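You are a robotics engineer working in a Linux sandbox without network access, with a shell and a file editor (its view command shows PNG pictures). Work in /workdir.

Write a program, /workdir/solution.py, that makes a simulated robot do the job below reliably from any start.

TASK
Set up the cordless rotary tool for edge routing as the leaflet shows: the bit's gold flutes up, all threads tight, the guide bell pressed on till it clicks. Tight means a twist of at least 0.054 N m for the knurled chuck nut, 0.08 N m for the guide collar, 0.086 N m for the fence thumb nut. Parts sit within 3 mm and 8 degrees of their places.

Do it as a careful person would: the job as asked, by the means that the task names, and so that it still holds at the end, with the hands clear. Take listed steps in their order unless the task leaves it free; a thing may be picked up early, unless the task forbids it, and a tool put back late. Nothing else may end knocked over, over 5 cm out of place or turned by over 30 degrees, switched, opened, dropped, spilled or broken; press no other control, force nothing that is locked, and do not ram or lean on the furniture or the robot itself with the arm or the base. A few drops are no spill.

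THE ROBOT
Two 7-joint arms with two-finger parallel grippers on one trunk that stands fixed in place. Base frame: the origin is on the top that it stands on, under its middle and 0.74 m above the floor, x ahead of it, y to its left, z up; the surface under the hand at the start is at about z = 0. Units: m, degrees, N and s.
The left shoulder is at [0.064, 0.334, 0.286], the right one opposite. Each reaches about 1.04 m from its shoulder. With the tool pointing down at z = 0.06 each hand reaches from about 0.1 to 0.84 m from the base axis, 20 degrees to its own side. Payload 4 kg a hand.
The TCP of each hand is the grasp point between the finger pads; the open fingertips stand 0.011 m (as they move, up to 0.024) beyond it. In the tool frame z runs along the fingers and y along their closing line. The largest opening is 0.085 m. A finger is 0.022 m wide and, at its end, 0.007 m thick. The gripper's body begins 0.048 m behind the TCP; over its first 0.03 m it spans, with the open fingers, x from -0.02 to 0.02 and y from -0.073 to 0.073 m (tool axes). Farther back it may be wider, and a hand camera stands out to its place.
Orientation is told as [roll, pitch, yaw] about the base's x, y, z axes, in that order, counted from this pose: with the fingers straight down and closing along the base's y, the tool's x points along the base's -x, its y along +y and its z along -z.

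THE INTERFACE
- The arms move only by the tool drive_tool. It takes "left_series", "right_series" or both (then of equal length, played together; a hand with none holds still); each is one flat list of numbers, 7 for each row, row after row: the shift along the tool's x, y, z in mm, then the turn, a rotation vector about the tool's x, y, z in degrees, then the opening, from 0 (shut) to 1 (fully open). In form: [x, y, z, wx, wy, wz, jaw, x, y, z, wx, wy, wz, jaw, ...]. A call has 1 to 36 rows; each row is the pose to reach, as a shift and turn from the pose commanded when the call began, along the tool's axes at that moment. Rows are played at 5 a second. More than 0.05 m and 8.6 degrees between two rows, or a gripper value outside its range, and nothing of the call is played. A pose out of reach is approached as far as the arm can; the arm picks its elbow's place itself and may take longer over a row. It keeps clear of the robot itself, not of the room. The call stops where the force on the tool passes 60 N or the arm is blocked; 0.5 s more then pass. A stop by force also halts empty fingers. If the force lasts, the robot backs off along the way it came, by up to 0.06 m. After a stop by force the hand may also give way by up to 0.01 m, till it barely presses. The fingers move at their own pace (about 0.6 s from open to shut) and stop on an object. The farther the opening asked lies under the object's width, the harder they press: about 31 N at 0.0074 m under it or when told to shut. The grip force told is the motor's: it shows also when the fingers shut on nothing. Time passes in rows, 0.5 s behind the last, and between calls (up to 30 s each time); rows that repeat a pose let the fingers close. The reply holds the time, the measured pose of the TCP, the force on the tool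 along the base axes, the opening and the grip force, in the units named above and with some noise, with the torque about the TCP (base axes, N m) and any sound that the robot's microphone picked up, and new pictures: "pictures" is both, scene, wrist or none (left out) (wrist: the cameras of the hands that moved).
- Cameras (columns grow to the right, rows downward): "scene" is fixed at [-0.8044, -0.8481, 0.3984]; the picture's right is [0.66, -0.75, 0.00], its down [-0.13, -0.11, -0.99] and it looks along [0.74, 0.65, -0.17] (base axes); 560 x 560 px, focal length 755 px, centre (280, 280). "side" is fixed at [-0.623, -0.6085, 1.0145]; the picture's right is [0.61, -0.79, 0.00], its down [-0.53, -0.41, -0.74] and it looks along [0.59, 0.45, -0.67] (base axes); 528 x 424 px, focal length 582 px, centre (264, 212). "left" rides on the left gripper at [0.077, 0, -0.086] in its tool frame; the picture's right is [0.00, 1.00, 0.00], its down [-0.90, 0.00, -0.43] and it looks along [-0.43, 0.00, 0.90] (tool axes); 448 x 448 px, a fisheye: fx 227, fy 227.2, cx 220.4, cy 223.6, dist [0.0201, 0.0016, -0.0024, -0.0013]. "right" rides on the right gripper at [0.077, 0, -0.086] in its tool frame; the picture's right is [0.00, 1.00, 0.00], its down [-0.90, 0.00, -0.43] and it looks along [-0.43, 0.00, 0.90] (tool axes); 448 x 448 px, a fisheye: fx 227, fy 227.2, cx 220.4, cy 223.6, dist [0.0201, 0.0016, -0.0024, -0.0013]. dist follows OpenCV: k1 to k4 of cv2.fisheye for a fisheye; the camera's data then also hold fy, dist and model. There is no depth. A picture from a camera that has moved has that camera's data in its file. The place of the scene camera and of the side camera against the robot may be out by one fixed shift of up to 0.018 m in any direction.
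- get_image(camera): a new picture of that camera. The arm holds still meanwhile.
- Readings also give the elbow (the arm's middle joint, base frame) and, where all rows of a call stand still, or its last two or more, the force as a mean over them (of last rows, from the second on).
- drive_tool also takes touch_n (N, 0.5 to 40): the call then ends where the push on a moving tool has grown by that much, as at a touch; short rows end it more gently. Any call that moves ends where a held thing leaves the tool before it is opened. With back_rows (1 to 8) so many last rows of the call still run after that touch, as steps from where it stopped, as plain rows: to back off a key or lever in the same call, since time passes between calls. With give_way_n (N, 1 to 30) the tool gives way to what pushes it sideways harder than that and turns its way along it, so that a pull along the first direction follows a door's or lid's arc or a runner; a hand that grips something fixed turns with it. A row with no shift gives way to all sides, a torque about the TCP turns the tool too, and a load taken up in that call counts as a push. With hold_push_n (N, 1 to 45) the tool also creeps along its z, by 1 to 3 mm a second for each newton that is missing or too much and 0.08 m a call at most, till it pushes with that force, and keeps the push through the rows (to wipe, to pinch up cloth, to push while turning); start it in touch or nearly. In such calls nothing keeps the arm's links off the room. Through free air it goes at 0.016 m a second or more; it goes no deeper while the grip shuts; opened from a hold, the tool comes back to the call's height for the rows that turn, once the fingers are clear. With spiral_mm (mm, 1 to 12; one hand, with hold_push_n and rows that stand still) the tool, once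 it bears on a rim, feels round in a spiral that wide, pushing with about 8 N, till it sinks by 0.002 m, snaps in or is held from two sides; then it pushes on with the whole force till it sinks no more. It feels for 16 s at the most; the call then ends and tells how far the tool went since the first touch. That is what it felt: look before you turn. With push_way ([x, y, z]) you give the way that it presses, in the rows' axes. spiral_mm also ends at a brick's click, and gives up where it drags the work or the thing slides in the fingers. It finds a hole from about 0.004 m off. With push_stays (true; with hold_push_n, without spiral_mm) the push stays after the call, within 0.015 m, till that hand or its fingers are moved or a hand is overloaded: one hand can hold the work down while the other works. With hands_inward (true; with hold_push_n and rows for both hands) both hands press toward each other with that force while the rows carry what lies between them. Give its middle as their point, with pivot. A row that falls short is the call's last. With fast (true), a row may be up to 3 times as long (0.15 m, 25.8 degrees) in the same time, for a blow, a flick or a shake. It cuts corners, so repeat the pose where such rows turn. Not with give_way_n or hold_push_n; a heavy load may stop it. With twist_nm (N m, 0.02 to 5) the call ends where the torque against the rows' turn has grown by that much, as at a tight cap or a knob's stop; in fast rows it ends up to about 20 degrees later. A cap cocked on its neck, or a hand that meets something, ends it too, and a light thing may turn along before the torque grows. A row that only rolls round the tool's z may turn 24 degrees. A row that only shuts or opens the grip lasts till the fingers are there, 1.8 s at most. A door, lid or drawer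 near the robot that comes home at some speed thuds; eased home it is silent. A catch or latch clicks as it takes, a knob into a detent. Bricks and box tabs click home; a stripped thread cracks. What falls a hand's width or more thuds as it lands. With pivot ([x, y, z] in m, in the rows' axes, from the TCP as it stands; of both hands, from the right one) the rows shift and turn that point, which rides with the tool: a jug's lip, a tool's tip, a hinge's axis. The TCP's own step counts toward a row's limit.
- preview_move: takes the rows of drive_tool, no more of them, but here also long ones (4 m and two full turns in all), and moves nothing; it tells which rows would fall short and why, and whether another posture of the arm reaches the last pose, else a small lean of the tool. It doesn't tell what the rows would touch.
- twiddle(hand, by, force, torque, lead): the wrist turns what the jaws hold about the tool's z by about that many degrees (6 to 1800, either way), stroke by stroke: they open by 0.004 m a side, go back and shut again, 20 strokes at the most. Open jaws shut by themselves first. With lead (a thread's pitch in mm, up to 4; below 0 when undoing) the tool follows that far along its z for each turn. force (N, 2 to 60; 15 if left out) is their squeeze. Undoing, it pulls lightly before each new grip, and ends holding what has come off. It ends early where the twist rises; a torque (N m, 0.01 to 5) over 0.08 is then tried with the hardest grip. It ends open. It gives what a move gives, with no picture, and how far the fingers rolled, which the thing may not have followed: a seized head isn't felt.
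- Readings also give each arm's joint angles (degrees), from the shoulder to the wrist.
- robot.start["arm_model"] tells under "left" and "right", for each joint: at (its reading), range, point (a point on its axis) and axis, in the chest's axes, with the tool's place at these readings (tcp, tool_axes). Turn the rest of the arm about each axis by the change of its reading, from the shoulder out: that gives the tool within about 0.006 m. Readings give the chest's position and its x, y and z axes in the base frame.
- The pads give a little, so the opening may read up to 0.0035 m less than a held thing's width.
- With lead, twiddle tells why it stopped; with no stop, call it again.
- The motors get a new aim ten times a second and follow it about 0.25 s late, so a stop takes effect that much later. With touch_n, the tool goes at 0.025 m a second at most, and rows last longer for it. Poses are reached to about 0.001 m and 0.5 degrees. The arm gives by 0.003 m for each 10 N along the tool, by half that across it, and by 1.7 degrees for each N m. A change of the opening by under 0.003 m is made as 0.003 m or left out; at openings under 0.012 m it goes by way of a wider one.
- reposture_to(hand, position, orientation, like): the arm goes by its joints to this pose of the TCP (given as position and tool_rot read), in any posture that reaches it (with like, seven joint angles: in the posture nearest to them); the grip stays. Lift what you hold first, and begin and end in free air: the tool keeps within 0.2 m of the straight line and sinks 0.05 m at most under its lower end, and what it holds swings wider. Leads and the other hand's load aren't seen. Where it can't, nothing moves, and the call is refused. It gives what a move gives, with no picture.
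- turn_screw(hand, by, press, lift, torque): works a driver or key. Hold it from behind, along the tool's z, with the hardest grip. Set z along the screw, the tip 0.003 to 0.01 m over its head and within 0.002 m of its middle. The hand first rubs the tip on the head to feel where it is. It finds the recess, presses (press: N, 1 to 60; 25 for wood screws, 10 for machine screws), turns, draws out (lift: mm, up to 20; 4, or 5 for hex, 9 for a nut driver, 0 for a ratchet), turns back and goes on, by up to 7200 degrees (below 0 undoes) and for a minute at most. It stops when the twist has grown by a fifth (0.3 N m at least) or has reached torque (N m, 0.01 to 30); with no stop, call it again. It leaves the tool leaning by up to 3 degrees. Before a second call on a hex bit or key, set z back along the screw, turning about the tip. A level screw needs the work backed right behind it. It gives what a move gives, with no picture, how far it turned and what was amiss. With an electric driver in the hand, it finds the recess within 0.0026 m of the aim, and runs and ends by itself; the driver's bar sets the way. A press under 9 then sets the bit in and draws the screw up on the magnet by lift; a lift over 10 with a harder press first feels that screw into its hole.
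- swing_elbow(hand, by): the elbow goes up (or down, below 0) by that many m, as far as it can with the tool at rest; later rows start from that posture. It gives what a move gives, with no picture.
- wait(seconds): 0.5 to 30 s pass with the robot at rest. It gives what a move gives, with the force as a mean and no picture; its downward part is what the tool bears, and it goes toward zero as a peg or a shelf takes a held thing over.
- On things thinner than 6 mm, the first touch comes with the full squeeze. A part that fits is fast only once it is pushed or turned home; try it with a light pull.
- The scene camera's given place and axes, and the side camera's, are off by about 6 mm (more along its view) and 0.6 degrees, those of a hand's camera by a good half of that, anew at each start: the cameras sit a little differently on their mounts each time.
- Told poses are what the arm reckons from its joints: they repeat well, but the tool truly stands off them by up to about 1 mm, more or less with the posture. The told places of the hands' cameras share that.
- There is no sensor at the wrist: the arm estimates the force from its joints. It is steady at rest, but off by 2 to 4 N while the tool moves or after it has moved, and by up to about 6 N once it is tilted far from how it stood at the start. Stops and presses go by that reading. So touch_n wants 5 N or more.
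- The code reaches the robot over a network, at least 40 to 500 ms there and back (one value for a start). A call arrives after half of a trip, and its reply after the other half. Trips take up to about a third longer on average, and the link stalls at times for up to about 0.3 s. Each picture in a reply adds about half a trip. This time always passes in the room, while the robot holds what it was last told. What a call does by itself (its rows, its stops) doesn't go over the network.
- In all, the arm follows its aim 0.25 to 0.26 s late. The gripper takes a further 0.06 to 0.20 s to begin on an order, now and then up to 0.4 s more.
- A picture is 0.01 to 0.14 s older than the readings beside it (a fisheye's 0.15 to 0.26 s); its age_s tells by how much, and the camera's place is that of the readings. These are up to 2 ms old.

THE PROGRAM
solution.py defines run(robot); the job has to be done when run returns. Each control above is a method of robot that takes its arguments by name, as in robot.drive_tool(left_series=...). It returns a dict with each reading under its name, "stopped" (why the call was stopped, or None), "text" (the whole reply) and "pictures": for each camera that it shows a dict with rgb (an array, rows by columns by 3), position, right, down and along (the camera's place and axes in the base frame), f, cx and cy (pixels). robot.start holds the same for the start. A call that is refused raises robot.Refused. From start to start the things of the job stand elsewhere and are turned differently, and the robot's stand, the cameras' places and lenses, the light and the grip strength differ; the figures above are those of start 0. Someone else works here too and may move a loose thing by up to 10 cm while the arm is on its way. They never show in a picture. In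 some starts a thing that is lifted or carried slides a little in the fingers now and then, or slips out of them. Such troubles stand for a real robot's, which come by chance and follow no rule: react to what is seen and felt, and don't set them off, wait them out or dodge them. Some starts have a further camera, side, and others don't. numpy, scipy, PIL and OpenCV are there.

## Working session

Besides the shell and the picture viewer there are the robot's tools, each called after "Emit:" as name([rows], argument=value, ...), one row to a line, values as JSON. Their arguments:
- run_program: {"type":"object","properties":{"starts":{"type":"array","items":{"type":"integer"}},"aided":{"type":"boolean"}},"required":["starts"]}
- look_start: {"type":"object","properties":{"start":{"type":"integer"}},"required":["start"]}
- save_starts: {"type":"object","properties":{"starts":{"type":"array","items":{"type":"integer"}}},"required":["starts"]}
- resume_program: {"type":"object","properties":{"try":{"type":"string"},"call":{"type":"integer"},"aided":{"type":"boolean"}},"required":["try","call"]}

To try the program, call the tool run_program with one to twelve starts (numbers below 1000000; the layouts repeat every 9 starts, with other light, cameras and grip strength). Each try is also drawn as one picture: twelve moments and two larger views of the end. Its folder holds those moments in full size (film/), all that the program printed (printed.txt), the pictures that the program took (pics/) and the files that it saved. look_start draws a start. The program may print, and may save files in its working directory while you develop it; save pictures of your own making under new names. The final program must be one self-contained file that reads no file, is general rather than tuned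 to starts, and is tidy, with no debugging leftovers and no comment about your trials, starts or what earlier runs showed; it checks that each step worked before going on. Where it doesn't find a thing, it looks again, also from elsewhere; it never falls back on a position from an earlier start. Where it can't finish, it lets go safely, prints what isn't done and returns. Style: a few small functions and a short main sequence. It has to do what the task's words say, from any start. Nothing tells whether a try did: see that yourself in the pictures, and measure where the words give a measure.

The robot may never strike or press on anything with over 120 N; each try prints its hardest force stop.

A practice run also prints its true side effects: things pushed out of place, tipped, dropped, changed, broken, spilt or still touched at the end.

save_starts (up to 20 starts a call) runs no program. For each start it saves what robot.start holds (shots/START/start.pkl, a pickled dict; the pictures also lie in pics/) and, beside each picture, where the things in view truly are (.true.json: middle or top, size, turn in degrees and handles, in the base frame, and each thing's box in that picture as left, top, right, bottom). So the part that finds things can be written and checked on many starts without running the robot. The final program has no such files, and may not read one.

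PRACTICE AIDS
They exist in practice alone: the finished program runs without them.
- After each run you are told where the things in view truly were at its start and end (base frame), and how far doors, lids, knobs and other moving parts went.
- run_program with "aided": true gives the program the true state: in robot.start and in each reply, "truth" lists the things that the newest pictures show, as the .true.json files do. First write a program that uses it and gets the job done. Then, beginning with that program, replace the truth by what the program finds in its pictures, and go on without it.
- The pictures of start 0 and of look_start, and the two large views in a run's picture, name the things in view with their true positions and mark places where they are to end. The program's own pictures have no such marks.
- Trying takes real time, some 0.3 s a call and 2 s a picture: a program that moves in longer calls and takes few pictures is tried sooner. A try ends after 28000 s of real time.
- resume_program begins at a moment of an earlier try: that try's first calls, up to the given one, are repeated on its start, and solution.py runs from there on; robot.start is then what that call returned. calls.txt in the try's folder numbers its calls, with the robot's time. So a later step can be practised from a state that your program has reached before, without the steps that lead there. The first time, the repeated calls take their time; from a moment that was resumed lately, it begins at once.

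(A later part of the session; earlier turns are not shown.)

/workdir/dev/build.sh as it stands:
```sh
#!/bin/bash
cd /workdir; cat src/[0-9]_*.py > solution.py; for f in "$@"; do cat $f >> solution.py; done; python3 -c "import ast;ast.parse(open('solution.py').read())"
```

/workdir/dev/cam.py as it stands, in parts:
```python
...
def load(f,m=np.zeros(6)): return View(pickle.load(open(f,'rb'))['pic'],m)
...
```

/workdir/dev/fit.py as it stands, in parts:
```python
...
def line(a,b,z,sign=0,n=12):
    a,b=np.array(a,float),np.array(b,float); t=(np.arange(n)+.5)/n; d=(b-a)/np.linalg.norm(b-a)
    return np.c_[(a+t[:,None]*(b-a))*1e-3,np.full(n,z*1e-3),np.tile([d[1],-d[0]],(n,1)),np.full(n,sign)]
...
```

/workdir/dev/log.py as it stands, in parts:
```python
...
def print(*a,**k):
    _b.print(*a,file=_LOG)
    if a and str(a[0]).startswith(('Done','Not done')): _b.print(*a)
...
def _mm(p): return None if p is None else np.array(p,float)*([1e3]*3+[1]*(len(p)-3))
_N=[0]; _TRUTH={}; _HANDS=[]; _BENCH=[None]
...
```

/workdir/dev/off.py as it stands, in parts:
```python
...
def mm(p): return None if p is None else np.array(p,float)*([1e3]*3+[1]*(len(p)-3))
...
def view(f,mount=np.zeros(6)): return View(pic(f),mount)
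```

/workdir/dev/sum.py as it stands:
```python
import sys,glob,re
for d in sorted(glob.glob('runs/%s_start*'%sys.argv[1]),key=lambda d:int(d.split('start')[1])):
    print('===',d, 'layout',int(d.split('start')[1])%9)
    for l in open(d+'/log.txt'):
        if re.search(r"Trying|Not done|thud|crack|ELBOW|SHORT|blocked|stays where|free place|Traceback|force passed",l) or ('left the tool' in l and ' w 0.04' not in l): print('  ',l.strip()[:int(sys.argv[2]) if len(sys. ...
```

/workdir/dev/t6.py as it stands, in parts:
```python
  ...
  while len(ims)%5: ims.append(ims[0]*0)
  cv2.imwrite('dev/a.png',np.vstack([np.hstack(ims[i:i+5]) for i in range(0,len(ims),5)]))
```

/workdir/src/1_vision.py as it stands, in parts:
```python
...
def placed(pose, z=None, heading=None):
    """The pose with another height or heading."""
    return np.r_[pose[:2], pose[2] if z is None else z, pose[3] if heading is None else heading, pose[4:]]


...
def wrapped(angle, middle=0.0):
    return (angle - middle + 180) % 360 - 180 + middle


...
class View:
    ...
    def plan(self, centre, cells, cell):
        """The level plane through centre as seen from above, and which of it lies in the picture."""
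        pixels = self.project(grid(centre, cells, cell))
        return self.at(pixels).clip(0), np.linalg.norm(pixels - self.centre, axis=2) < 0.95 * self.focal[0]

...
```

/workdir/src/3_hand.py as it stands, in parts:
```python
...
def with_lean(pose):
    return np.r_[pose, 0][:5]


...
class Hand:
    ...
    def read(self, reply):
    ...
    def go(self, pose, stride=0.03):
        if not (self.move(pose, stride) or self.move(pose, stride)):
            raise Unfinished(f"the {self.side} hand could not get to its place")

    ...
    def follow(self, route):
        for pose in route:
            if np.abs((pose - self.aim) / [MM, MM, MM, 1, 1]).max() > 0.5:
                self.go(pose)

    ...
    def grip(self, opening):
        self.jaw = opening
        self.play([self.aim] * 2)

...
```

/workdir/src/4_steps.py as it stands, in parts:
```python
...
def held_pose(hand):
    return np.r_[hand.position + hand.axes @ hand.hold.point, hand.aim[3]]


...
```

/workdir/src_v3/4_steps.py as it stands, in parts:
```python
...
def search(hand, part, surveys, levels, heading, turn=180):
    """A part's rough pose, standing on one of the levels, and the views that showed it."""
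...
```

```bash
cd /workdir && python3 dev/sum.py 032; tail -n1 runs/032_*/log.txt; grep -E "sight_held|hold |not sighted|TRUE in hand" runs/032_*/log.txt | cut -c14-220
```

```text
=== runs/032_start45 layout 0
   SHORT [125.71 -48.44 241.52 -90.     0.  ] [125.8 -48.9 242.5] [68.6, 14.9, -14.1, 102.3, 3.9, 63.0, 5.6]
=== runs/032_start47 layout 2
   SHORT [126.57 -49.32 241.48 -90.     0.  ] [124.9 -48.5 241.2] [67.3, 15.2, -16.0, 102.2, 4.6, 63.1, 5.4]
   Trying again: the thumb nut is not where it should be.
   free place [  30.51 -190.09   14.    -90.      0.  ]
==> runs/032_start45/log.txt <==
maxrss MB 588 cpu 46

==> runs/032_start47/log.txt <==
maxrss MB 512 cpu 45
t45/log.txt:    hold collet 0.0 [-0.21  0.   16.05] lean 0.0
t45/log.txt:    TRUE in hand collet [-0.29  0.25 26.4 ] tilt 0 yaw -292.5 w 0.0068
t45/log.txt:    TRUE in hand collet [-0.85  0.4  26.2 ] tilt 0 yaw -292.0 w 0.0068
t45/log.txt:    hold bit 0.0 [-0.05  0.   -8.3 ] lean 0.0
t45/log.txt:    TRUE in hand fluted trimming bit [-0.44 -0.4  20.8 ] tilt 0 yaw -270.0 w 0.003
t45/log.txt:    TRUE in hand fluted trimming bit [-0.44 -0.3  20.7 ] tilt 0 yaw -270.0 w 0.003
t45/log.txt:    hold chuck nut 0.0 [-0.01  0.   10.81] lean 0.0
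t45/log.txt:    TRUE in hand knurled chuck nut [-0.52  0.11 21.1 ] tilt 0 yaw -289.0 w 0.0141
t45/log.txt:    TRUE in hand knurled chuck nut [ 0.16  0.34 21.2 ] tilt 0 yaw -289.0 w 0.0141
t45/log.txt:    hold guide collar 0.0 [0.12 0.   3.43] lean 0.0
t45/log.txt:    TRUE in hand guide collar [-0.01 -0.09 20.5 ] tilt 0 yaw -207.0 w 0.0296
t45/log.txt:    TRUE in hand guide collar [ 0.64  0.36 19.4 ] tilt 0 yaw -207.0 w 0.0296
t45/log.txt:    hold guide bell 0.0 [-11.65   0.    -1.3 ] lean 0.0
t45/log.txt:    TRUE in hand guide bell [ 2.26  0.15 16.2 ] tilt 0 yaw 0.5385175575425478 w 0.0578
t45/log.txt:    sight_held #363 guide bell [ 161.51 -187.48   83.73  -87.54    0.01] expected [ 161.58 -188.06   83.48  -87.54]
t45/log.txt:    TRUE in hand guide bell [ 2.57 -0.35 16.4 ] tilt 0 yaw 0.0 w 0.0578
t45/log.txt:    sight_held #370 guide bell [125.56 -51.13 285.2  -90.     0.64] expected [125.68 -50.75 284.68 -90.  ]
t45/log.txt:    hold fence 0.0 [ 0.29  0.   11.3 ] lean 0.0
t45/log.txt:    TRUE in hand edge fence [ 0.11  0.23 13.5 ] tilt 0 yaw -0.30929874156743153 w 0.0581
t45/log.txt:    sight_held #435 fence [ 299.03 -306.26   40.5  -116.69   -0.83] expected [ 299.11 -306.26   40.2  -116.69]
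t45/log.txt:    TRUE in hand edge fence [ 1.    0.23 13.4 ] tilt 0 yaw -0.32020755717462634 w 0.0581
t45/log.txt:    sight_held #442 fence [125.46 -82.62 252.65 -89.68  -1.04] expected [125.22 -82.29 252.1  -89.68]
t45/log.txt:    hold thumb nut 0.0 [ 0.08  0.   11.8 ] lean 0.0
t45/log.txt:    TRUE in hand fence thumb nut [-0.39  0.35 18.2 ] tilt 0 yaw -114.0 w 0.0148
t45/log.txt:    TRUE in hand fence thumb nut [ 0.56  0.43 18.8 ] tilt 0 yaw 246.0 w 0.0148
t45/log.txt:    hold thumb nut 0.0 [-0.49  0.   13.13] lean 0.0
t45/log.txt:    TRUE in hand fence thumb nut [ 0.2   0.21 20.  ] tilt 1 yaw 25.0 w 0.0148
t45/log.txt:    TRUE in hand fence thumb nut [ 0.5  -0.34 19.8 ] tilt 1 yaw 25.0 w 0.0148
t45/log.txt:    TRUE in hand fence thumb nut [ -0.57 -39.38  47.73] tilt 0 yaw 238.0 w 0.0148
t47/log.txt:    hold collet 0.0 [ 0.37  0.   16.26] lean 0.0
t47/log.txt:    TRUE in hand collet [-0.09  0.51 26.3 ] tilt 1 yaw -292.5 w 0.0069
t47/log.txt:    TRUE in hand collet [ 0.54 -0.4  26.6 ] tilt 0 yaw -292.0 w 0.0069
t47/log.txt:    hold bit 0.0 [ 0.17  0.   -8.4 ] lean 0.0
t47/log.txt:    TRUE in hand fluted trimming bit [-0.53 -0.26 20.4 ] tilt 0 yaw -270.0 w 0.0033
t47/log.txt:    TRUE in hand fluted trimming bit [-0.73  0.54 20.7 ] tilt 0 yaw -270.0 w 0.0033
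t47/log.txt:    hold chuck nut 0.0 [-0.38  0.   10.44] lean 0.0
t47/log.txt:    TRUE in hand knurled chuck nut [-0.83 -0.13 20.8 ] tilt 1 yaw -281.0 w 0.0149
t47/log.txt:    TRUE in hand knurled chuck nut [-0.53 -0.23 21.7 ] tilt 1 yaw -281.0 w 0.0149
t47/log.txt:    hold guide collar 0.0 [-0.32  0.    3.14] lean 0.0
t47/log.txt:    TRUE in hand guide collar [-0.12  0.61 20.  ] tilt 0 yaw -197.0 w 0.0287
t47/log.txt:    TRUE in hand guide collar [-0.37  0.07 20.  ] tilt 0 yaw -197.0 w 0.0287
t47/log.txt:    hold guide bell 0.0 [-11.34   0.    -3.25] lean 0.0
t47/log.txt:    TRUE in hand guide bell [ 2.59 -0.19 14.1 ] tilt 0 yaw 0.19047304439976642 w 0.0578
t47/log.txt:    sight_held #341 guide bell [ 271.79 -188.61   82.88  -94.19    0.31] expected [ 271.85 -189.09   83.35  -94.19]
t47/log.txt:    TRUE in hand guide bell [ 3.52 -0.81 13.99] tilt 0 yaw 0.0 w 0.0578
t47/log.txt:    sight_held #348 guide bell [123.79 -47.78 282.22 -90.     0.24] expected [124.24 -49.17 283.27 -90.  ]
t47/log.txt:    hold fence 0.0 [ 0.06  0.   11.87] lean 0.0
t47/log.txt:    TRUE in hand edge fence [-0.29 -0.73 13.9 ] tilt 0 yaw 0.24203736488743743 w 0.0581
t47/log.txt:    sight_held #419 fence [ 259.17 -333.94   40.1   -70.24   -0.94] expected [ 259.43 -334.58   40.03  -70.24]
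t47/log.txt:    TRUE in hand edge fence [-0.33 -0.9  13.8 ] tilt 0 yaw -0.27610072727537727 w 0.0581
t47/log.txt:    sight_held #426 fence [123.98 -81.43 252.94 -90.72  -1.  ] expected [124.1  -82.39 252.93 -90.72]
t47/log.txt:    not sighted #456 thumb nut
t47/log.txt:    not sighted #456 thumb nut
t47/log.txt:    hold thumb nut 0.0 [-0.33  0.   12.68] lean 0.0
t47/log.txt:    TRUE in hand fence thumb nut [ 0.41 -0.88 20.2 ] tilt 0 yaw -39.0 w 0.0158
t47/log.txt:    TRUE in hand fence thumb nut [ 0.7  -0.83 20.3 ] tilt 0 yaw -39.0 w 0.0158
t47/log.txt:    hold thumb nut 0.0 [ 0.88  0.   16.2 ] lean -15.0
t47/log.txt:    hold thumb nut 0.0 [-0.1   0.   12.04] lean 0.0
t47/log.txt:    TRUE in hand fence thumb nut [-0.91  0.28 19.5 ] tilt 0 yaw 144.0 w 0.0155
t47/log.txt:    TRUE in hand fence thumb nut [  0.11 -39.84  45.59] tilt 0 yaw -51.0 w 0.0155
t47/log.txt:    TRUE in hand fence thumb nut [ 0.36 -0.7  18.8 ] tilt 1 yaw 144.0 w 0.0155
```

```bash
cd /workdir && cat > dev/exp.py <<'E'

_DROP={'collet':0.6,'bit':0.5,'chuck nut':0.6,'guide collar':0.4,'guide bell':0.4,'fence':0.3,'thumb nut':0.5}
_RNG=[None]; _DONE={}
_carry=carry
def carry(h,bench,above):
    if _RNG[0] is None: _RNG[0]=np.random.default_rng(int(abs(h.robot.start['pictures']['left']['f'])*1000))
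    rng=_RNG[0]; part=h.hold.part
    first=_DONE.get(part.name) is None
    _DONE[part.name]=1
    if not first or rng.random()>_DROP[part.name]: return _carry(h,bench,above)
    routes=[]
    h.follow=lambda r:routes.append(r)
    _carry(h,bench,above); del h.follow
    route=routes[0]; k=rng.choice([0,0,1,2]); f=rng.uniform(0.0,1)*(0.6 if k==2 else 1)
    h.follow(route[:k]); nxt=with_lean(placed(route[k],heading=wrapped(route[k][3],h.ahead))); h.go(h.aim+f*(nxt-h.aim))
    print('DROP #%d'%_N[0],part.name,'leg',k,'from',_mm(held_pose(h)))
    h.grip(h.width+0.006)
    h.read(h.robot.wait(seconds=1))
    h.grip(0)
    h.follow(route[k:])
E
cat > dev/sum.py <<'E'
import sys,glob,re
for d in sorted(glob.glob('runs/%s_start*'%sys.argv[1]),key=lambda d:int(d.split('start')[1])):
    print('===',d, 'layout',int(d.split('start')[1])%9)
    trouble=False
    for l in open(d+'/log.txt'):
        if l.startswith('=='): trouble=False
        if re.search('DROP|Trying',l): trouble=True
        if (re.search(r"DROP|Trying|Not done|Done|thud|crack|ELBOW|blocked|stays where|free place|Traceback|force passed",l) or ('left the tool' in l and ' w 0.04' not in l)
            or (trouble and re.search('TRUE moved|sight_fallen|suspects|    hold ',l))): print('  ',re.sub(r'\s+',' ',l.strip())[:int(sys.argv[2]) if len(sys.argv)>2 else 150])
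E
dev/build.sh dev/log.py dev/exp.py
```

```text
(no output)
```

Emit:
run_program(starts=[0,1,2,3,4,5], aided=true)

```text
start 0: the program ran to its end; ended at 406 s after 290 calls; force stops 0; side effects: none; picture: runs/033_start0/film.png
truly, at the start (base frame, m): collet middle [0.155, 0.08, 0.023], turned -90.0 degrees; fluted trimming bit middle [0.155, 0.13, 0.041], turned -90.0 degrees; edge fence middle [0.3, -0.306, 0.009], turned -117.0 degrees; knurled chuck nut middle [0.166, 0.168, 0.023], turned -89.0 degrees; guide collar middle [0.065, 0.132, 0.017], turned -57.0 degrees; guide bell middle [0.162, -0.203, 0.036], turned -87.0 degrees; fence thumb nut middle [0.037, -0.115, 0.007], turned -107.0 degrees; fence thumb nut middle [0.08, -0.207, 0.007], turned -65.0 degrees; edge guide leaflet middle [0.311, 0.076, 0.133], turned -97.0 degrees; cordless rotary tool middle [0.125, -0.05, 0.087], turned -90.0 degrees; sander leaflet middle [0.339, -0.65, 0.133], turned -90.0 degrees
truly, at the end (base frame, m): collet middle [0.125, -0.05, 0.165], turned -112.0 degrees; fluted trimming bit middle [0.152, 0.016, 0.007], turned -125.0 degrees; edge fence middle [0.3, -0.306, 0.009], turned -117.0 degrees; knurled chuck nut middle [0.166, 0.168, 0.023], turned -89.0 degrees; guide collar middle [0.065, 0.132, 0.017], turned -57.0 degrees; guide bell middle [0.162, -0.203, 0.036], turned -87.0 degrees; fence thumb nut middle [0.037, -0.115, 0.007], turned -107.0 degrees; fence thumb nut middle [0.08, -0.207, 0.007], turned -65.0 degrees; edge guide leaflet middle [0.311, 0.076, 0.133], turned -97.0 degrees; cordless rotary tool middle [0.125, -0.05, 0.087], turned -90.0 degrees; blue t-shirt middle [0.064, 0.567, 0.032], its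 own corners (two of the hem, then the upper outer ends) [[0.059, 0.646, 0.001], [0.068, 0.574, 0.001], [-0.034, 0.517, 0.001], [0.141, 0.622, 0.001]], the middle of its top edge [0.042, 0.483, 0.005], 20% lying open
Not done: bit, and the steps after it (the bit could not be put in its place).

start 1: the program ran to its end; ended at 571 s after 377 calls; force stops 0; side effects: none; picture: runs/033_start1/film.png
truly, at the start (base frame, m): collet middle [0.155, 0.08, 0.023], turned -90.0 degrees; fluted trimming bit middle [0.155, 0.13, 0.041], turned -90.0 degrees; edge fence middle [0.268, -0.243, 0.009], turned -59.0 degrees; knurled chuck nut middle [0.163, 0.188, 0.023], turned -95.0 degrees; guide collar middle [0.079, 0.12, 0.017], turned -119.0 degrees; guide bell middle [0.17, -0.224, 0.036], turned -68.0 degrees; fence thumb nut middle [0.081, -0.196, 0.007], turned -103.0 degrees; fence thumb nut middle [0.027, -0.14, 0.007], turned -103.0 degrees; edge guide leaflet middle [0.341, 0.105, 0.133], turned -88.0 degrees; cordless rotary tool middle [0.125, -0.05, 0.087], turned -90.0 degrees; sander leaflet middle [0.339, -0.65, 0.133], turned -90.0 degrees
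truly, at the end (base frame, m): collet middle [0.125, -0.05, 0.165], turned -112.0 degrees; fluted trimming bit middle [0.171, 0.021, 0.008], turned 54.0 degrees; edge fence middle [0.268, -0.243, 0.009], turned -59.0 degrees; knurled chuck nut middle [0.163, 0.188, 0.023], turned -95.0 degrees; guide collar middle [0.079, 0.12, 0.017], turned -119.0 degrees; guide bell middle [0.17, -0.224, 0.036], turned -68.0 degrees; fence thumb nut middle [0.081, -0.196, 0.007], turned -103.0 degrees; fence thumb nut middle [0.027, -0.14, 0.007], turned -103.0 degrees; edge guide leaflet middle [0.341, 0.105, 0.133], turned -88.0 degrees; cordless rotary tool middle [0.125, -0.05, 0.087], turned -90.0 degrees; blue t-shirt middle [0.064, 0.567, 0.032], its own corners (two of the hem, then the upper outer ends) [[0.059, 0.646, 0.001], [0.069, 0.574, 0.001], [-0.034, 0.517, 0.001], [0.141, 0.622, 0.001]], the middle of its top edge [0.042, 0.483, 0.005], 20% lying open
Not done: bit, and the steps after it (the bit could not be put in its place).

start 2: the program ran to its end; ended at 405 s after 289 calls; force stops 0; side effects: none; picture: runs/033_start2/film.png
truly, at the start (base frame, m): collet middle [0.155, 0.08, 0.023], turned -90.0 degrees; fluted trimming bit middle [0.155, 0.13, 0.041], turned -90.0 degrees; edge fence middle [0.26, -0.335, 0.009], turned -70.0 degrees; knurled chuck nut middle [0.153, 0.165, 0.023], turned -100.0 degrees; guide collar middle [0.029, 0.106, 0.017], turned -91.0 degrees; guide bell middle [0.272, -0.203, 0.036], turned -94.0 degrees; fence thumb nut middle [0.129, -0.213, 0.007], turned -98.0 degrees; fence thumb nut middle [-0.03, -0.251, 0.007], turned -72.0 degrees; edge guide leaflet middle [0.301, 0.15, 0.133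], turned -93.0 degrees; sander leaflet middle [0.339, -0.65, 0.133], turned -90.0 degrees; cordless rotary tool middle [0.125, -0.05, 0.087], turned -90.0 degrees
truly, at the end (base frame, m): collet middle [0.125, -0.05, 0.165], turned -112.0 degrees; fluted trimming bit middle [0.164, 0.027, 0.008], turned -174.0 degrees; edge fence middle [0.26, -0.335, 0.009], turned -70.0 degrees; knurled chuck nut middle [0.153, 0.165, 0.023], turned -100.0 degrees; guide collar middle [0.029, 0.106, 0.017], turned -91.0 degrees; guide bell middle [0.272, -0.203, 0.036], turned -94.0 degrees; fence thumb nut middle [0.129, -0.213, 0.007], turned -98.0 degrees; fence thumb nut middle [-0.03, -0.251, 0.007], turned -72.0 degrees; edge guide leaflet middle [0.301, 0.15, 0.133], turned -93.0 degrees; cordless rotary tool middle [0.125, -0.05, 0.087], turned -90.0 degrees; blue t-shirt middle [0.064, 0.567, 0.032], its own corners (two of the hem, then the upper outer ends) [[0.059, 0.646, 0.001], [0.069, 0.574, 0.001], [-0.034, 0.517, 0.001], [0.141, 0.622, 0.001]], the middle of its top edge [0.042, 0.483, 0.005], 20% lying open
Not done: bit, and the steps after it (the bit could not be put in its place).

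start 3: the program ran to its end; ended at 435 s after 290 calls; force stops 0; side effects: none; picture: runs/033_start3/film.png
truly, at the start (base frame, m): collet middle [0.155, 0.08, 0.023], turned -90.0 degrees; fluted trimming bit middle [0.155, 0.13, 0.041], turned -90.0 degrees; edge fence middle [0.266, -0.3, 0.009], turned -76.0 degrees; knurled chuck nut middle [0.161, 0.157, 0.023], turned -94.0 degrees; guide collar middle [0.064, 0.118, 0.017], turned -86.0 degrees; guide bell middle [0.132, -0.179, 0.036], turned -94.0 degrees; fence thumb nut middle [0.058, -0.206, 0.007], turned -110.0 degrees; fence thumb nut middle [-0.011, -0.187, 0.007], turned -78.0 degrees; edge guide leaflet middle [0.295, 0.155, 0.133], turned -91.0 degrees; sander leaflet middle [0.339, -0.65, 0.133], turned -90.0 degrees; cordless rotary tool middle [0.125, -0.05, 0.087], turned -90.0 degrees; worn sanding sleeve middle [0.125, -0.74, 0.117], turned -90.0 degrees; scrap tray middle [0.115, -0.52, 0.015], turned -90.0 degrees
truly, at the end (base frame, m): collet middle [0.125, -0.05, 0.165], turned -112.0 degrees; fluted trimming bit middle [0.162, 0.027, 0.008], turned -144.0 degrees; edge fence middle [0.266, -0.3, 0.009], turned -76.0 degrees; knurled chuck nut middle [0.161, 0.157, 0.023], turned -94.0 degrees; guide collar middle [0.064, 0.118, 0.017], turned -86.0 degrees; guide bell middle [0.132, -0.179, 0.036], turned -94.0 degrees; fence thumb nut middle [0.058, -0.206, 0.007], turned -110.0 degrees; fence thumb nut middle [-0.011, -0.187, 0.007], turned -78.0 degrees; edge guide leaflet middle [0.295, 0.155, 0.133], turned -91.0 degrees; cordless rotary tool middle [0.125, -0.05, 0.087], turned -90.0 degrees; blue t-shirt middle [0.064, 0.567, 0.032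], its own corners (two of the hem, then the upper outer ends) [[0.059, 0.646, 0.001], [0.069, 0.574, 0.001], [-0.034, 0.517, 0.001], [0.141, 0.622, 0.001]], the middle of its top edge [0.042, 0.483, 0.005], 20% lying open
Not done: bit, and the steps after it (the bit could not be put in its place).

start 4: the program ran to its end; ended at 453 s after 322 calls; force stops 0; side effects: none; picture: runs/033_start4/film.png
truly, at the start (base frame, m): collet middle [0.155, 0.13, 0.023], turned -90.0 degrees; fluted trimming bit middle [0.155, 0.18, 0.041], turned -90.0 degrees; edge fence middle [0.256, -0.209, 0.009], turned -95.0 degrees; knurled chuck nut middle [0.141, 0.235, 0.023], turned -90.0 degrees; guide collar middle [0.034, 0.123, 0.017], turned -96.0 degrees; guide bell middle [0.15, -0.155, 0.036], turned -111.0 degrees; fence thumb nut middle [0.008, -0.13, 0.007], turned -104.0 degrees; fence thumb nut middle [0.014, -0.088, 0.007], turned -81.0 degrees; edge guide leaflet middle [0.333, 0.119, 0.133], turned -91.0 degrees; cordless rotary tool middle [0.125, 0.0, 0.087], turned -90.0 degrees; sander leaflet middle [0.339, -0.6, 0.133], turned -90.0 degrees
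truly, at the end (base frame, m): collet middle [0.125, 0.0, 0.165], turned -113.0 degrees; fluted trimming bit middle [0.156, 0.073, 0.002], turned -109.0 degrees; edge fence middle [0.256, -0.209, 0.009], turned -95.0 degrees; knurled chuck nut middle [0.141, 0.235, 0.023], turned -90.0 degrees; guide collar middle [0.034, 0.123, 0.017], turned -96.0 degrees; guide bell middle [0.15, -0.155, 0.036], turned -111.0 degrees; fence thumb nut middle [0.008, -0.13, 0.007], turned -104.0 degrees; fence thumb nut middle [0.014, -0.088, 0.007], turned -81.0 degrees; edge guide leaflet middle [0.333, 0.119, 0.133], turned -91.0 degrees; cordless rotary tool middle [0.125, 0.0, 0.087], turned -90.0 degrees; blue t-shirt middle [0.064, 0.617, 0.032], its own corners (two of the hem, then the upper outer ends) [[0.059, 0.696, 0.001], [0.069, 0.624, 0.001], [-0.034, 0.567, 0.001], [0.141, 0.672, 0.001]], the middle of its top edge [0.042, 0.533, 0.005], 20% lying open
Not done: bit, and the steps after it (the bit could not be put in its place).

start 5: the program ran to its end; ended at 430 s after 298 calls; force stops 0; side effects: none; picture: runs/033_start5/film.png
truly, at the start (base frame, m): collet middle [0.155, 0.08, 0.023], turned -90.0 degrees; fluted trimming bit middle [0.155, 0.13, 0.041], turned -90.0 degrees; edge fence middle [0.228, -0.331, 0.009], turned -72.0 degrees; knurled chuck nut middle [0.165, 0.177, 0.023], turned -88.0 degrees; guide collar middle [0.087, 0.149, 0.017], turned -114.0 degrees; guide bell middle [0.211, -0.179, 0.036], turned -99.0 degrees; fence thumb nut middle [0.012, -0.135, 0.007], turned -110.0 degrees; fence thumb nut middle [0.05, -0.111, 0.007], turned -95.0 degrees; edge guide leaflet middle [0.307, 0.139, 0.133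], turned -85.0 degrees; cordless rotary tool middle [0.125, -0.05, 0.087], turned -90.0 degrees; sander leaflet middle [0.339, -0.65, 0.133], turned -90.0 degrees; scrap tray middle [0.115, -0.52, 0.015], turned -90.0 degrees
truly, at the end (base frame, m): collet middle [0.125, -0.05, 0.165], turned -112.0 degrees; fluted trimming bit middle [0.162, 0.022, 0.002], turned 42.0 degrees; edge fence middle [0.228, -0.331, 0.009], turned -72.0 degrees; knurled chuck nut middle [0.165, 0.177, 0.023], turned -88.0 degrees; guide collar middle [0.087, 0.149, 0.017], turned -114.0 degrees; guide bell middle [0.211, -0.179, 0.036], turned -99.0 degrees; fence thumb nut middle [0.012, -0.135, 0.007], turned -110.0 degrees; fence thumb nut middle [0.05, -0.111, 0.007], turned -95.0 degrees; edge guide leaflet middle [0.307, 0.139, 0.133], turned -85.0 degrees; cordless rotary tool middle [0.125, -0.05, 0.087], turned -90.0 degrees; blue t-shirt middle [0.064, 0.567, 0.032], its own corners (two of the hem, then the upper outer ends) [[0.059, 0.646, 0.001], [0.069, 0.574, 0.001], [-0.034, 0.517, 0.001], [0.141, 0.622, 0.001]], the middle of its top edge [0.042, 0.483, 0.005], 20% lying open
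Not done: bit, and the steps after it (the bit could not be put in its place).
```

```bash
cd /workdir && python3 dev/sum.py 033 130 | awk '!(seen[$0]++)' | head -120
```

```text
=== runs/033_start0 layout 0
   DROP #147 bit leg 2 from [140.46 47.21 264.9 195. ]
   ! #148 t=185 r [141. 47.2 257.2] [-0.1, 1.2, -0.7] w 0.0099 heard: thud
   TRUE moved fluted trimming bit [152. 16. 7.] yaw -125.0 tilt 78
   Trying again: the bit slipped out of the fingers.
   suspects #165 bit [array([161.94, -1.41, 4.6 ]), array([190.94, -94.41, 4.6 ]), array([191.94, -76.41, 4.6 ])]
   sight_fallen #175 bit [161.94 -1.41 4.6 ] (90, 0.0, array([160.25, 1.24, 12.86, -59.49, 79.75]))
   Trying again: the bit stands where the hand cannot get at it.
   suspects #185 bit [array([160.69, -3.41, 4.6 ])]
   sight_fallen #194 bit [160.69 -3.41 4.6 ] (90, 0.0, array([160.11, 1.31, 13.15, -59.43, 79.18]))
   suspects #204 bit [array([161.64, -3.06, 4.6 ])]
   sight_fallen #213 bit [161.64 -3.06 4.6 ] (90, 0.0, array([160.13, 1.22, 13.38, -59.42, 77.93]))
   suspects #223 bit [array([161.01, -3.6 , 4.6 ])]
   sight_fallen #232 bit [161.01 -3.6 4.6 ] (90, 0.0, array([160.3 , 0.99, 13.58, -59.46, 78.17]))
   suspects #242 bit [array([158.7 , -1.99, 4.6 ])]
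   sight_fallen #251 bit [158.7 -1.99 4.6 ] (90, 0.0, array([159.89, 1.42, 15.08, -59.53, 75.49]))
   suspects #261 bit [array([156.44, 6.78, 4.6 ])]
   sight_fallen #270 bit [156.44 6.78 4.6 ] (90, 0.0, array([159.98, 1.28, 15.17, -59.94, 77.75]))
   suspects #280 bit [array([159.64, 0.43, 4.6 ]), array([167.64, 164.43, 4.6 ])]
   sight_fallen #289 bit [159.64 0.43 4.6 ] (90, 0.0, array([159.86, 1.76, 14.94, -59.57, 77.22]))
   Not done: bit, and the steps after it (the bit could not be put in its place).
=== runs/033_start1 layout 1
   DROP #153 bit leg 2 from [141.41 41.91 265. 135. ]
   ! #154 t=198 r [141.4 41.8 256.7] [-1.3, 1.7, 0.7] w 0.01 heard: thud
   TRUE moved fluted trimming bit [171. 21. 8.] yaw 54.0 tilt 103
   suspects #171 bit [array([178.38, 7.82, 4.6 ]), array([136.38, 117.82, 4.6 ])]
   sight_fallen #181 bit [178.38 7.82 4.6 ] (90, 0.0, array([178.47, 6.5 , 9.36, -70.87, 82.95]))
   suspects #191 bit [array([176.93, 10.42, 4.6 ]), array([180.93, -2.58, 4.6 ])]
   sight_fallen #200 bit [176.93 10.42 4.6 ] (90, 0.0, array([178.67, 6.42, 2.98, -71.05, 107.6 ]))
   suspects #210 bit [array([177.38, 8.42, 4.6 ])]
   sight_fallen #219 bit [177.38 8.42 4.6 ] (90, 0.0, array([178.62, 6.49, 2.79, -70.77, 106.61]))
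   suspects #229 bit [array([176.73, 10.57, 4.6 ])]
   sight_fallen #238 bit [176.73 10.57 4.6 ] (90, 0.0, array([178.66, 6.3 , 2.34, -70.6 , 107.64]))
   suspects #248 bit [array([176.93, 9.93, 4.6 ]), array([165.93, 52.93, 4.6 ])]
   sight_fallen #257 bit [176.93 9.93 4.6 ] (90, 0.0, array([178.54, 6.84, 4.08, -70.91, 109.97]))
   suspects #267 bit [array([ 239.53, -235.53, 4.6 ]), array([ 276.53, -214.53, 4.6 ]), array([ 251.53, -228.53, 4.6 ])]
   sight_fallen #276 bit [ 239.53 -235.53 4.6 ] None
   sight_fallen #286 bit [ 276.53 -214.53 4.6 ] None
   sight_fallen #296 bit [ 251.53 -228.53 4.6 ] None
   suspects #306 bit [array([177.83, 8.62, 4.6 ]), array([136.83, 117.62, 4.6 ]), array([136.83, 138.62, 4.6 ])]
   sight_fallen #316 bit [177.83 8.62 4.6 ] (90, 0.0, array([178.49, 6.38, 2.1 , -71.15, 106.78]))
   suspects #326 bit [array([ 277.78, -213.13, 4.6 ]), array([ 238.78, -237.13, 4.6 ]), array([ 250.78, -230.13, 4.6 ])]
   sight_fallen #335 bit [ 277.78 -213.13 4.6 ] None
   sight_fallen #345 bit [ 238.78 -237.13 4.6 ] None
   sight_fallen #356 bit [ 250.78 -230.13 4.6 ] None
   suspects #366 bit [array([176.34, 8.96, 4.6 ]), array([135.34, 141.96, 4.6 ]), array([135.34, 109.96, 4.6 ])]
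   sight_fallen #376 bit [176.34 8.96 4.6 ] (90, 0.0, array([177.64, 4.75, -0.24, -71. , 108.39]))
=== runs/033_start2 layout 2
   DROP #146 bit leg 2 from [142.92 53.84 265.1 165. ]
   ! #147 t=188 r [142.9 53.8 256.5] [0.3, 1.0, -0.2] w 0.0101 heard: thud
   TRUE moved fluted trimming bit [164. 27. 8.] yaw -174.0 tilt 103
   suspects #164 bit [array([172.56, 16.14, 4.6 ]), array([134.56, 101.14, 4.6 ])]
   sight_fallen #174 bit [172.56 16.14 4.6 ] (90, 0.0, array([175.36, 12.54, 10.63, -47.87, 93.57]))
   suspects #184 bit [array([173.61, 14.44, 4.6 ])]
   sight_fallen #193 bit [173.61 14.44 4.6 ] (90, 0.0, array([175.42, 12.99, 7.27, -48.29, 102.07]))
   suspects #203 bit [array([171.91, 15.79, 4.6 ])]
   sight_fallen #212 bit [171.91 15.79 4.6 ] (90, 0.0, array([175.22, 12.8 , 7.04, -47.37, 96.62]))
   suspects #222 bit [array([175.44, 13.21, 4.6 ])]
   sight_fallen #231 bit [175.44 13.21 4.6 ] (90, 0.0, array([175.5 , 13.24, 6.79, -46.96, 96.74]))
   suspects #241 bit [array([175.75, 13.37, 4.6 ])]
   sight_fallen #250 bit [175.75 13.37 4.6 ] (90, 0.0, array([175.3 , 14.04, 3.88, -45.98, 103.54]))
   suspects #260 bit [array([169.92, 17.66, 4.6 ]), array([180.92, 9.66, 4.6 ])]
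   sight_fallen #269 bit [169.92 17.66 4.6 ] (90, 0.0, array([175.73, 13.96, 4.18, -45.94, 102.51]))
   suspects #279 bit [array([170.82, 17.72, 4.6 ]), array([180.82, 7.72, 4.6 ])]
   sight_fallen #288 bit [170.82 17.72 4.6 ] (90, 0.0, array([174.92, 14.05, 3.53, -46.88, 107.27]))
=== runs/033_start3 layout 3
   DROP #148 bit leg 2 from [141.65 53.44 265.7 180. ]
   ! #149 t=208 r [141.9 53.6 258.4] [2.6, 3.0, 0.9] w 0.0099 heard: thud
   TRUE moved fluted trimming bit [162. 27. 8.] yaw -144.0 tilt 104
   suspects #165 bit [array([169.86, 15.52, 4.6 ]), array([134.86, 93.52, 4.6 ]), array([134.86, 66.52, 4.6 ])]
   sight_fallen #175 bit [169.86 15.52 4.6 ] (90, 0.0, array([171.42, 12.49, 2.54, -55.39, 107.68]))
   suspects #185 bit [array([169.65, 15.26, 4.6 ]), array([155.65, 157.26, 4.6 ]), array([159.65, 42.26, 4.6 ])]
   sight_fallen #194 bit [169.65 15.26 4.6 ] (90, 0.0, array([171.22, 12.41, 4.54, -55.13, 109.38]))
   suspects #204 bit [array([170.11, 14.36, 4.6 ]), array([156.11, 157.36, 4.6 ]), array([134.11, 126.36, 4.6 ])]
   sight_fallen #213 bit [170.11 14.36 4.6 ] (90, 0.0, array([171.6 , 12.5 , 4.9 , -54.91, 109.08]))
   suspects #223 bit [array([169.91, 14.23, 4.6 ]), array([131.91, 158.23, 4.6 ])]
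   sight_fallen #232 bit [169.91 14.23 4.6 ] (90, 0.0, array([171.35, 12.06, 4.82, -55.68, 106.03]))
   suspects #242 bit [array([169.98, 14.05, 4.6 ])]
   sight_fallen #251 bit [169.98 14.05 4.6 ] (90, 0.0, array([171.72, 12.23, 5.19, -55.35, 109.03]))
   suspects #261 bit [array([175.48, 8.46, 4.6 ]), array([167.48, 19.46, 4.6 ])]
   sight_fallen #270 bit [175.48 8.46 4.6 ] (90, 0.0, array([171.22, 12.67, 4.94, -55.01, 108.95]))
   suspects #280 bit [array([169.52, 14.88, 4.6 ]), array([177.52, 3.88, 4.6 ])]
   sight_fallen #289 bit [169.52 14.88 4.6 ] (90, 0.0, array([171.57, 12.17, 7.17, -55.33, 109.19]))
=== runs/033_start4 layout 4
   DROP #146 bit leg 2 from [140.12 96.52 264.8 195. ]
   ! #147 t=180 r [140.1 96.6 256.5] [-1.9, -0.3, -0.8] w 0.01 heard: thud
   TRUE moved fluted trimming bit [173. 80. 2.] yaw -116.0 tilt 90
   suspects #164 bit [array([181.24, 77.61, 4.6 ]), array([193.24, 70.61, 4.6 ]), array([139.24, 238.61, 4.6 ])]
   sight_fallen #174 bit [181.24 77.61 4.6 ] (90, 0.0, array([187.61, 72.75, 1.6 , -25.55, 90. ]))
   hold bit 90 [-6.6 0. 23.8] lean 75.0
   Trying again: there is no room to set the bit down.
   ! #189 t=243 r [187.6 72.9 78.7] [-1.0, -1.8, 1.3] w 0.0 heard: thud | stopped in row 1 (right hand): the held thing left the tool
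   TRUE moved fluted trimming bit [156. 73. 2.] yaw -109.0 tilt 90
   suspects #207 bit [array([164.54, 69.5 , 4.6 ]), array([177.54, 65.5 , 4.6 ]), array([133.54, 237.5 , 4.6 ])]
   sight_fallen #216 bit [164.54 69.5 4.6 ] (90, 0.0, array([171.96, 67.19, 1.6 , -18.91, 90. ]))
   suspects #226 bit [array([165.18, 68.99, 4.6 ]), array([178.18, 64.99, 4.6 ]), array([134.18, 235.99, 4.6 ])]
   sight_fallen #235 bit [165.18 68.99 4.6 ] (90, 0.0, array([171.97, 67.38, 1.6 , -18.24, 90. ]))
   suspects #245 bit [array([166.38, 69.49, 4.6 ]), array([179.38, 65.49, 4.6 ])]
   sight_fallen #254 bit [166.38 69.49 4.6 ] (90, 0.0, array([172. , 67.43, 1.6 , -18.64, 90. ]))
   suspects #264 bit [array([166.73, 69.24, 4.6 ]), array([179.73, 65.24, 4.6 ])]
   sight_fallen #273 bit [166.73 69.24 4.6 ] (90, 0.0, array([171.81, 67.61, 1.6 , -17.98, 90. ]))
   suspects #283 bit []
   suspects #292 bit [array([165.04, 70.81, 4.6 ]), array([178.04, 65.81, 4.6 ]), array([140.04, 236.81, 4.6 ])]
   sight_fallen #302 bit [165.04 70.81 4.6 ] (90, 0.0, array([171.65, 67.29, 0.62, -18.89, 95.51]))
   suspects #312 bit [array([169.21, 67.32, 4.6 ])]
   sight_fallen #321 bit [169.21 67.32 4.6 ] (90, 0.0, array([171.62, 67.51, 1.6 , -18.56, 90. ]))
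=== runs/033_start5 layout 5
   DROP #155 bit leg 2 from [142.16 53.65 265.2 165. ]
   ! #156 t=206 r [142.3 53.6 257.6] [0.4, -0.2, 0.5] w 0.0101 head pan, tilt: [-19.9, 61.4] | heard: thud
   TRUE moved fluted trimming bit [162. 22. 2.] yaw 42.0 tilt 90
   suspects #173 bit [array([173.02, 10.42, 4.6 ]), array([136.02, 141.42, 4.6 ]), array([136.02, 115.42, 4.6 ])]
   sight_fallen #183 bit [173.02 10.42 4.6 ] (90, 0.0, array([173.53, 8.7 , 6.1 , -49.09, 87.34]))
   suspects #193 bit [array([168.61, 13.01, 4.6 ]), array([178.61, 3.01, 4.6 ])]
   sight_fallen #202 bit [168.61 13.01 4.6 ] (90, 0.0, array([173.21, 8.74, 5.44, -49.57, 85.72]))
   suspects #212 bit [array([169.56, 13.86, 4.6 ]), array([177.56, 2.86, 4.6 ])]
   sight_fallen #221 bit [169.56 13.86 4.6 ] (90, 0.0, array([173.45, 8.68, 4.64, -48.94, 88.43]))
   suspects #231 bit [array([168.27, 13.44, 4.6 ]), array([178.27, 3.44, 4.6 ])]
   sight_fallen #240 bit [168.27 13.44 4.6 ] (90, 0.0, array([173.99, 7.97, 1.6 , -49.19, 90. ]))
   suspects #250 bit [array([169.37, 12.48, 4.6 ]), array([177.37, 1.48, 4.6 ])]
   sight_fallen #259 bit [169.37 12.48 4.6 ] (90, 0.0, array([173.25, 8.64, 6.17, -49.41, 85.59]))
```

```bash
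cd /workdir && for r in 017 023 028; do for d in runs/${r}_start*; do [ -f $d/log.txt ] || continue; grep -E "thud|left the tool|Trying|Not done" $d/log.txt | grep -v " w 0.0[34]" | sed "s|^|$(basename $d) |" | sed 's/  */ /g' | cut -c1-170 | head -5; done; done
```

```text
028_start20 Trying again: the fence is not where it should be.
028_start20 Trying again: the thumb nut has slid in the fingers.
028_start21 Trying again: the thumb nut has been moved.
028_start22 Trying again: the collet will not go in.
028_start24 Trying again: the guide bell has slid in the fingers.
028_start24 ! #329 t=691 l [ 223.8 -225.4 86.2] [0.3, 1.3, 2.1] w 0.0 heard: thud | stopped in row 7 (left hand): the held thing left the tool; the commanded pose is now 
028_start24 Trying again: the guide bell is nowhere to be seen.
028_start24 Trying again: the guide bell is nowhere to be seen.
028_start24 Trying again: the guide bell is nowhere to be seen.
028_start35 Trying again: the thumb nut is not where it should be.
028_start35 Not done: second thumb nut, and the steps after it (the thumb nut does not sit in its place).
028_start37 Trying again: the guide bell has slid in the fingers.
028_start37 Trying again: the guide bell is nowhere to be seen.
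028_start37 Trying again: the guide bell is nowhere to be seen.
028_start37 Trying again: the guide bell is nowhere to be seen.
028_start37 Trying again: the guide bell is nowhere to be seen.
028_start40 ! #136 t=191 r [133.3 51.7 289.5] [0.7, 1.6, 0.8] w 0.0 heard: thud | stopped in row 6 (right hand): the held thing left the tool; the commanded pose is now t
028_start40 Trying again: the bit slipped out of the fingers.
028_start40 Trying again: the bit is not where it should be.
028_start40 Trying again: the right hand could not get to its place.
028_start40 Trying again: the right hand could not get to its place.
028_start41 Trying again: the guide collar is not where it should be.
```

View /workdir/runs/033_start0/film.png

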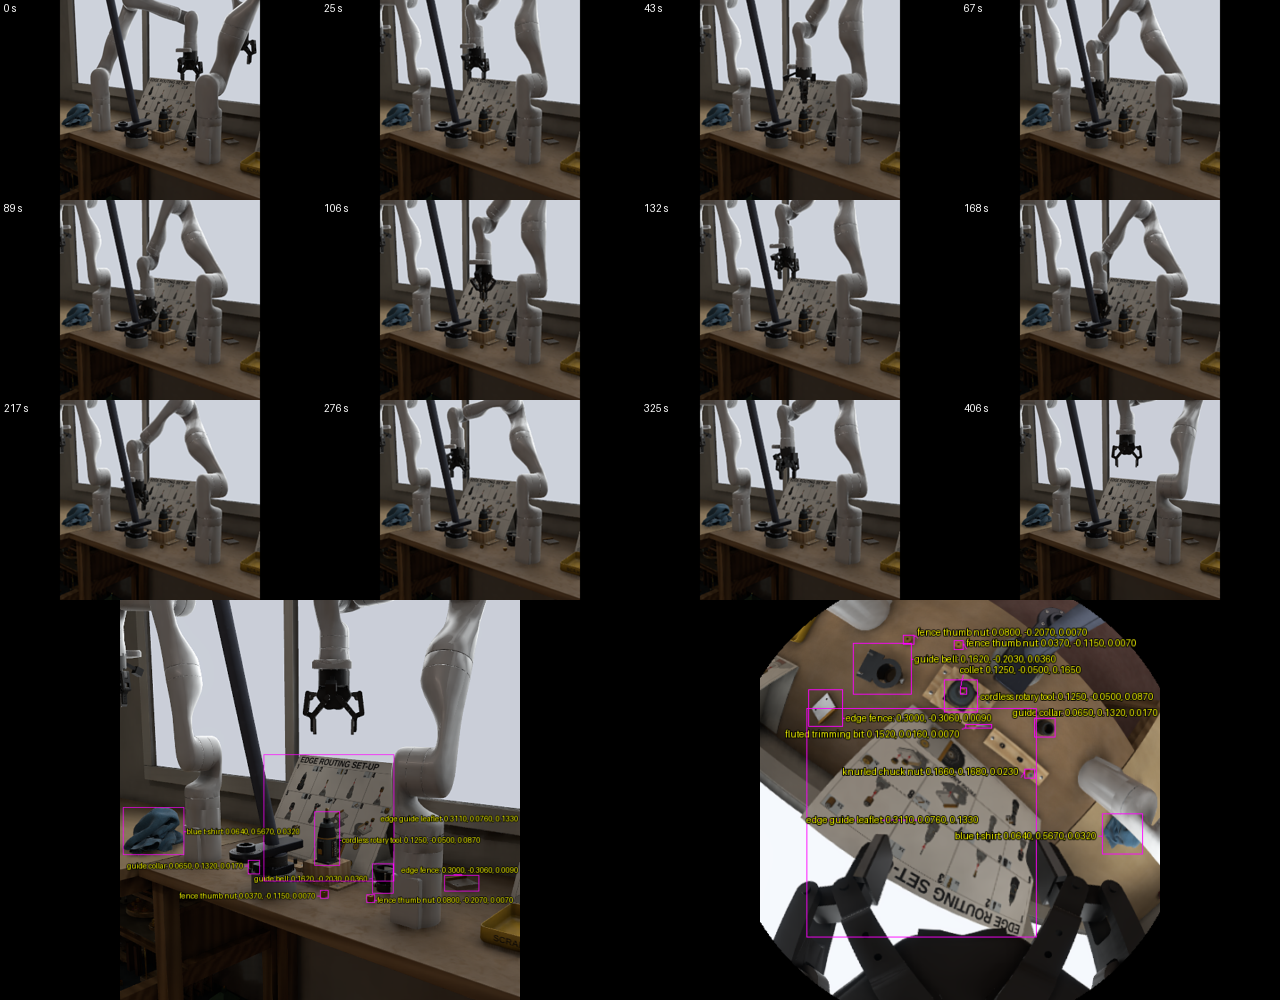

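```bash
cd /workdir && cat dev/off.py | head -40; ls runs/033_start0 | head -30; ls runs/033_start0/pics | tail -8
```

```text
import sys,json,glob,re,pickle,numpy as np,cv2
sys.path.insert(0,'/workdir')
from solution import *
np.set_printoptions(precision=2,suppress=True,linewidth=220)
def mm(p): return None if p is None else np.array(p,float)*([1e3]*3+[1]*(len(p)-3))
def pic(f):
    d=json.load(open(f[:-4]+'.json')); d['rgb']=cv2.imread(f)[:,:,::-1].copy(); return d
def view(f,mount=np.zeros(6)): return View(pic(f),mount)
calls.txt
film
film.png
log.txt
pics
printed.txt
s106.state
s42.state
solution.py
315_right.json
315_right.png
319_right.json
319_right.png
325_right.json
325_right.png
328_right.json
328_right.png
```

```bash
cd /workdir && cat > dev/t9.py <<'E'
from off import *
ims=[]
for d in ('033_start0','033_start3'):
    st=pickle.load(open('runs/%s/s106.state'%d,'rb')) if 0 else None
    fs=sorted(glob.glob('runs/%s/pics/*_right.png'%d),key=lambda f:int(f.split('/')[-1].split('_')[0]))
    for f in (fs[0],fs[-1]):
        v=view(f); print(f,mm(v.position))
        im,_=v.plan(np.r_[0.125,-0.01,0.008],240,0.0005)
        im=np.ascontiguousarray(np.clip(im*1.5,0,255).astype(np.uint8)[::-1,::-1,::-1])
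        for k in range(0,481,40):
            cv2.line(im,(k,0),(k,6),(0,255,0)); cv2.line(im,(0,k),(6,k),(0,255,0))
            cv2.putText(im,str(int(-10+120-k/2)),(k-10,18),0,0.3,(0,255,255)); cv2.putText(im,str(int(125+120-k/2)),(8,k+3),0,0.3,(0,255,255))
        ims.append(im)
cv2.imwrite('dev/a.png',np.vstack([np.hstack(ims[:2]),np.hstack(ims[2:])]))
E
cd dev && python3 -c "
import os; os.chdir('/workdir'); import sys; sys.path.insert(0,'dev'); exec(open('dev/t9.py').read())"; ls /workdir/shots | head; python3 -c "
import json;print([ (t['name'],t.get('size')) for t in (lambda d:d.get('things',d) if isinstance(d,dict) else d)(json.load(open('/workdir/shots/0/pics/000_left.true.json')))])" 2>&1 | cut -c1-800
```

```text
0
1
10
11
12
13
14
15
16
17
[('collet', [0.007, 0.007, 0.02]), ('fluted trimming bit', [0.003, 0.003, 0.058]), ('edge fence', [0.048, 0.058, 0.017]), ('knurled chuck nut', [0.015, 0.015, 0.022]), ('guide collar', [0.033, 0.034, 0.033]), ('guide bell', [0.085, 0.058, 0.072]), ('fence thumb nut', [0.016, 0.016, 0.014]), ('fence thumb nut', [0.016, 0.016, 0.014]), ('edge guide leaflet', [0.42, 0.193, 0.265]), ('cordless rotary tool', [0.046, 0.046, 0.161]), ('sander leaflet', [0.42, 0.193, 0.265])]
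```

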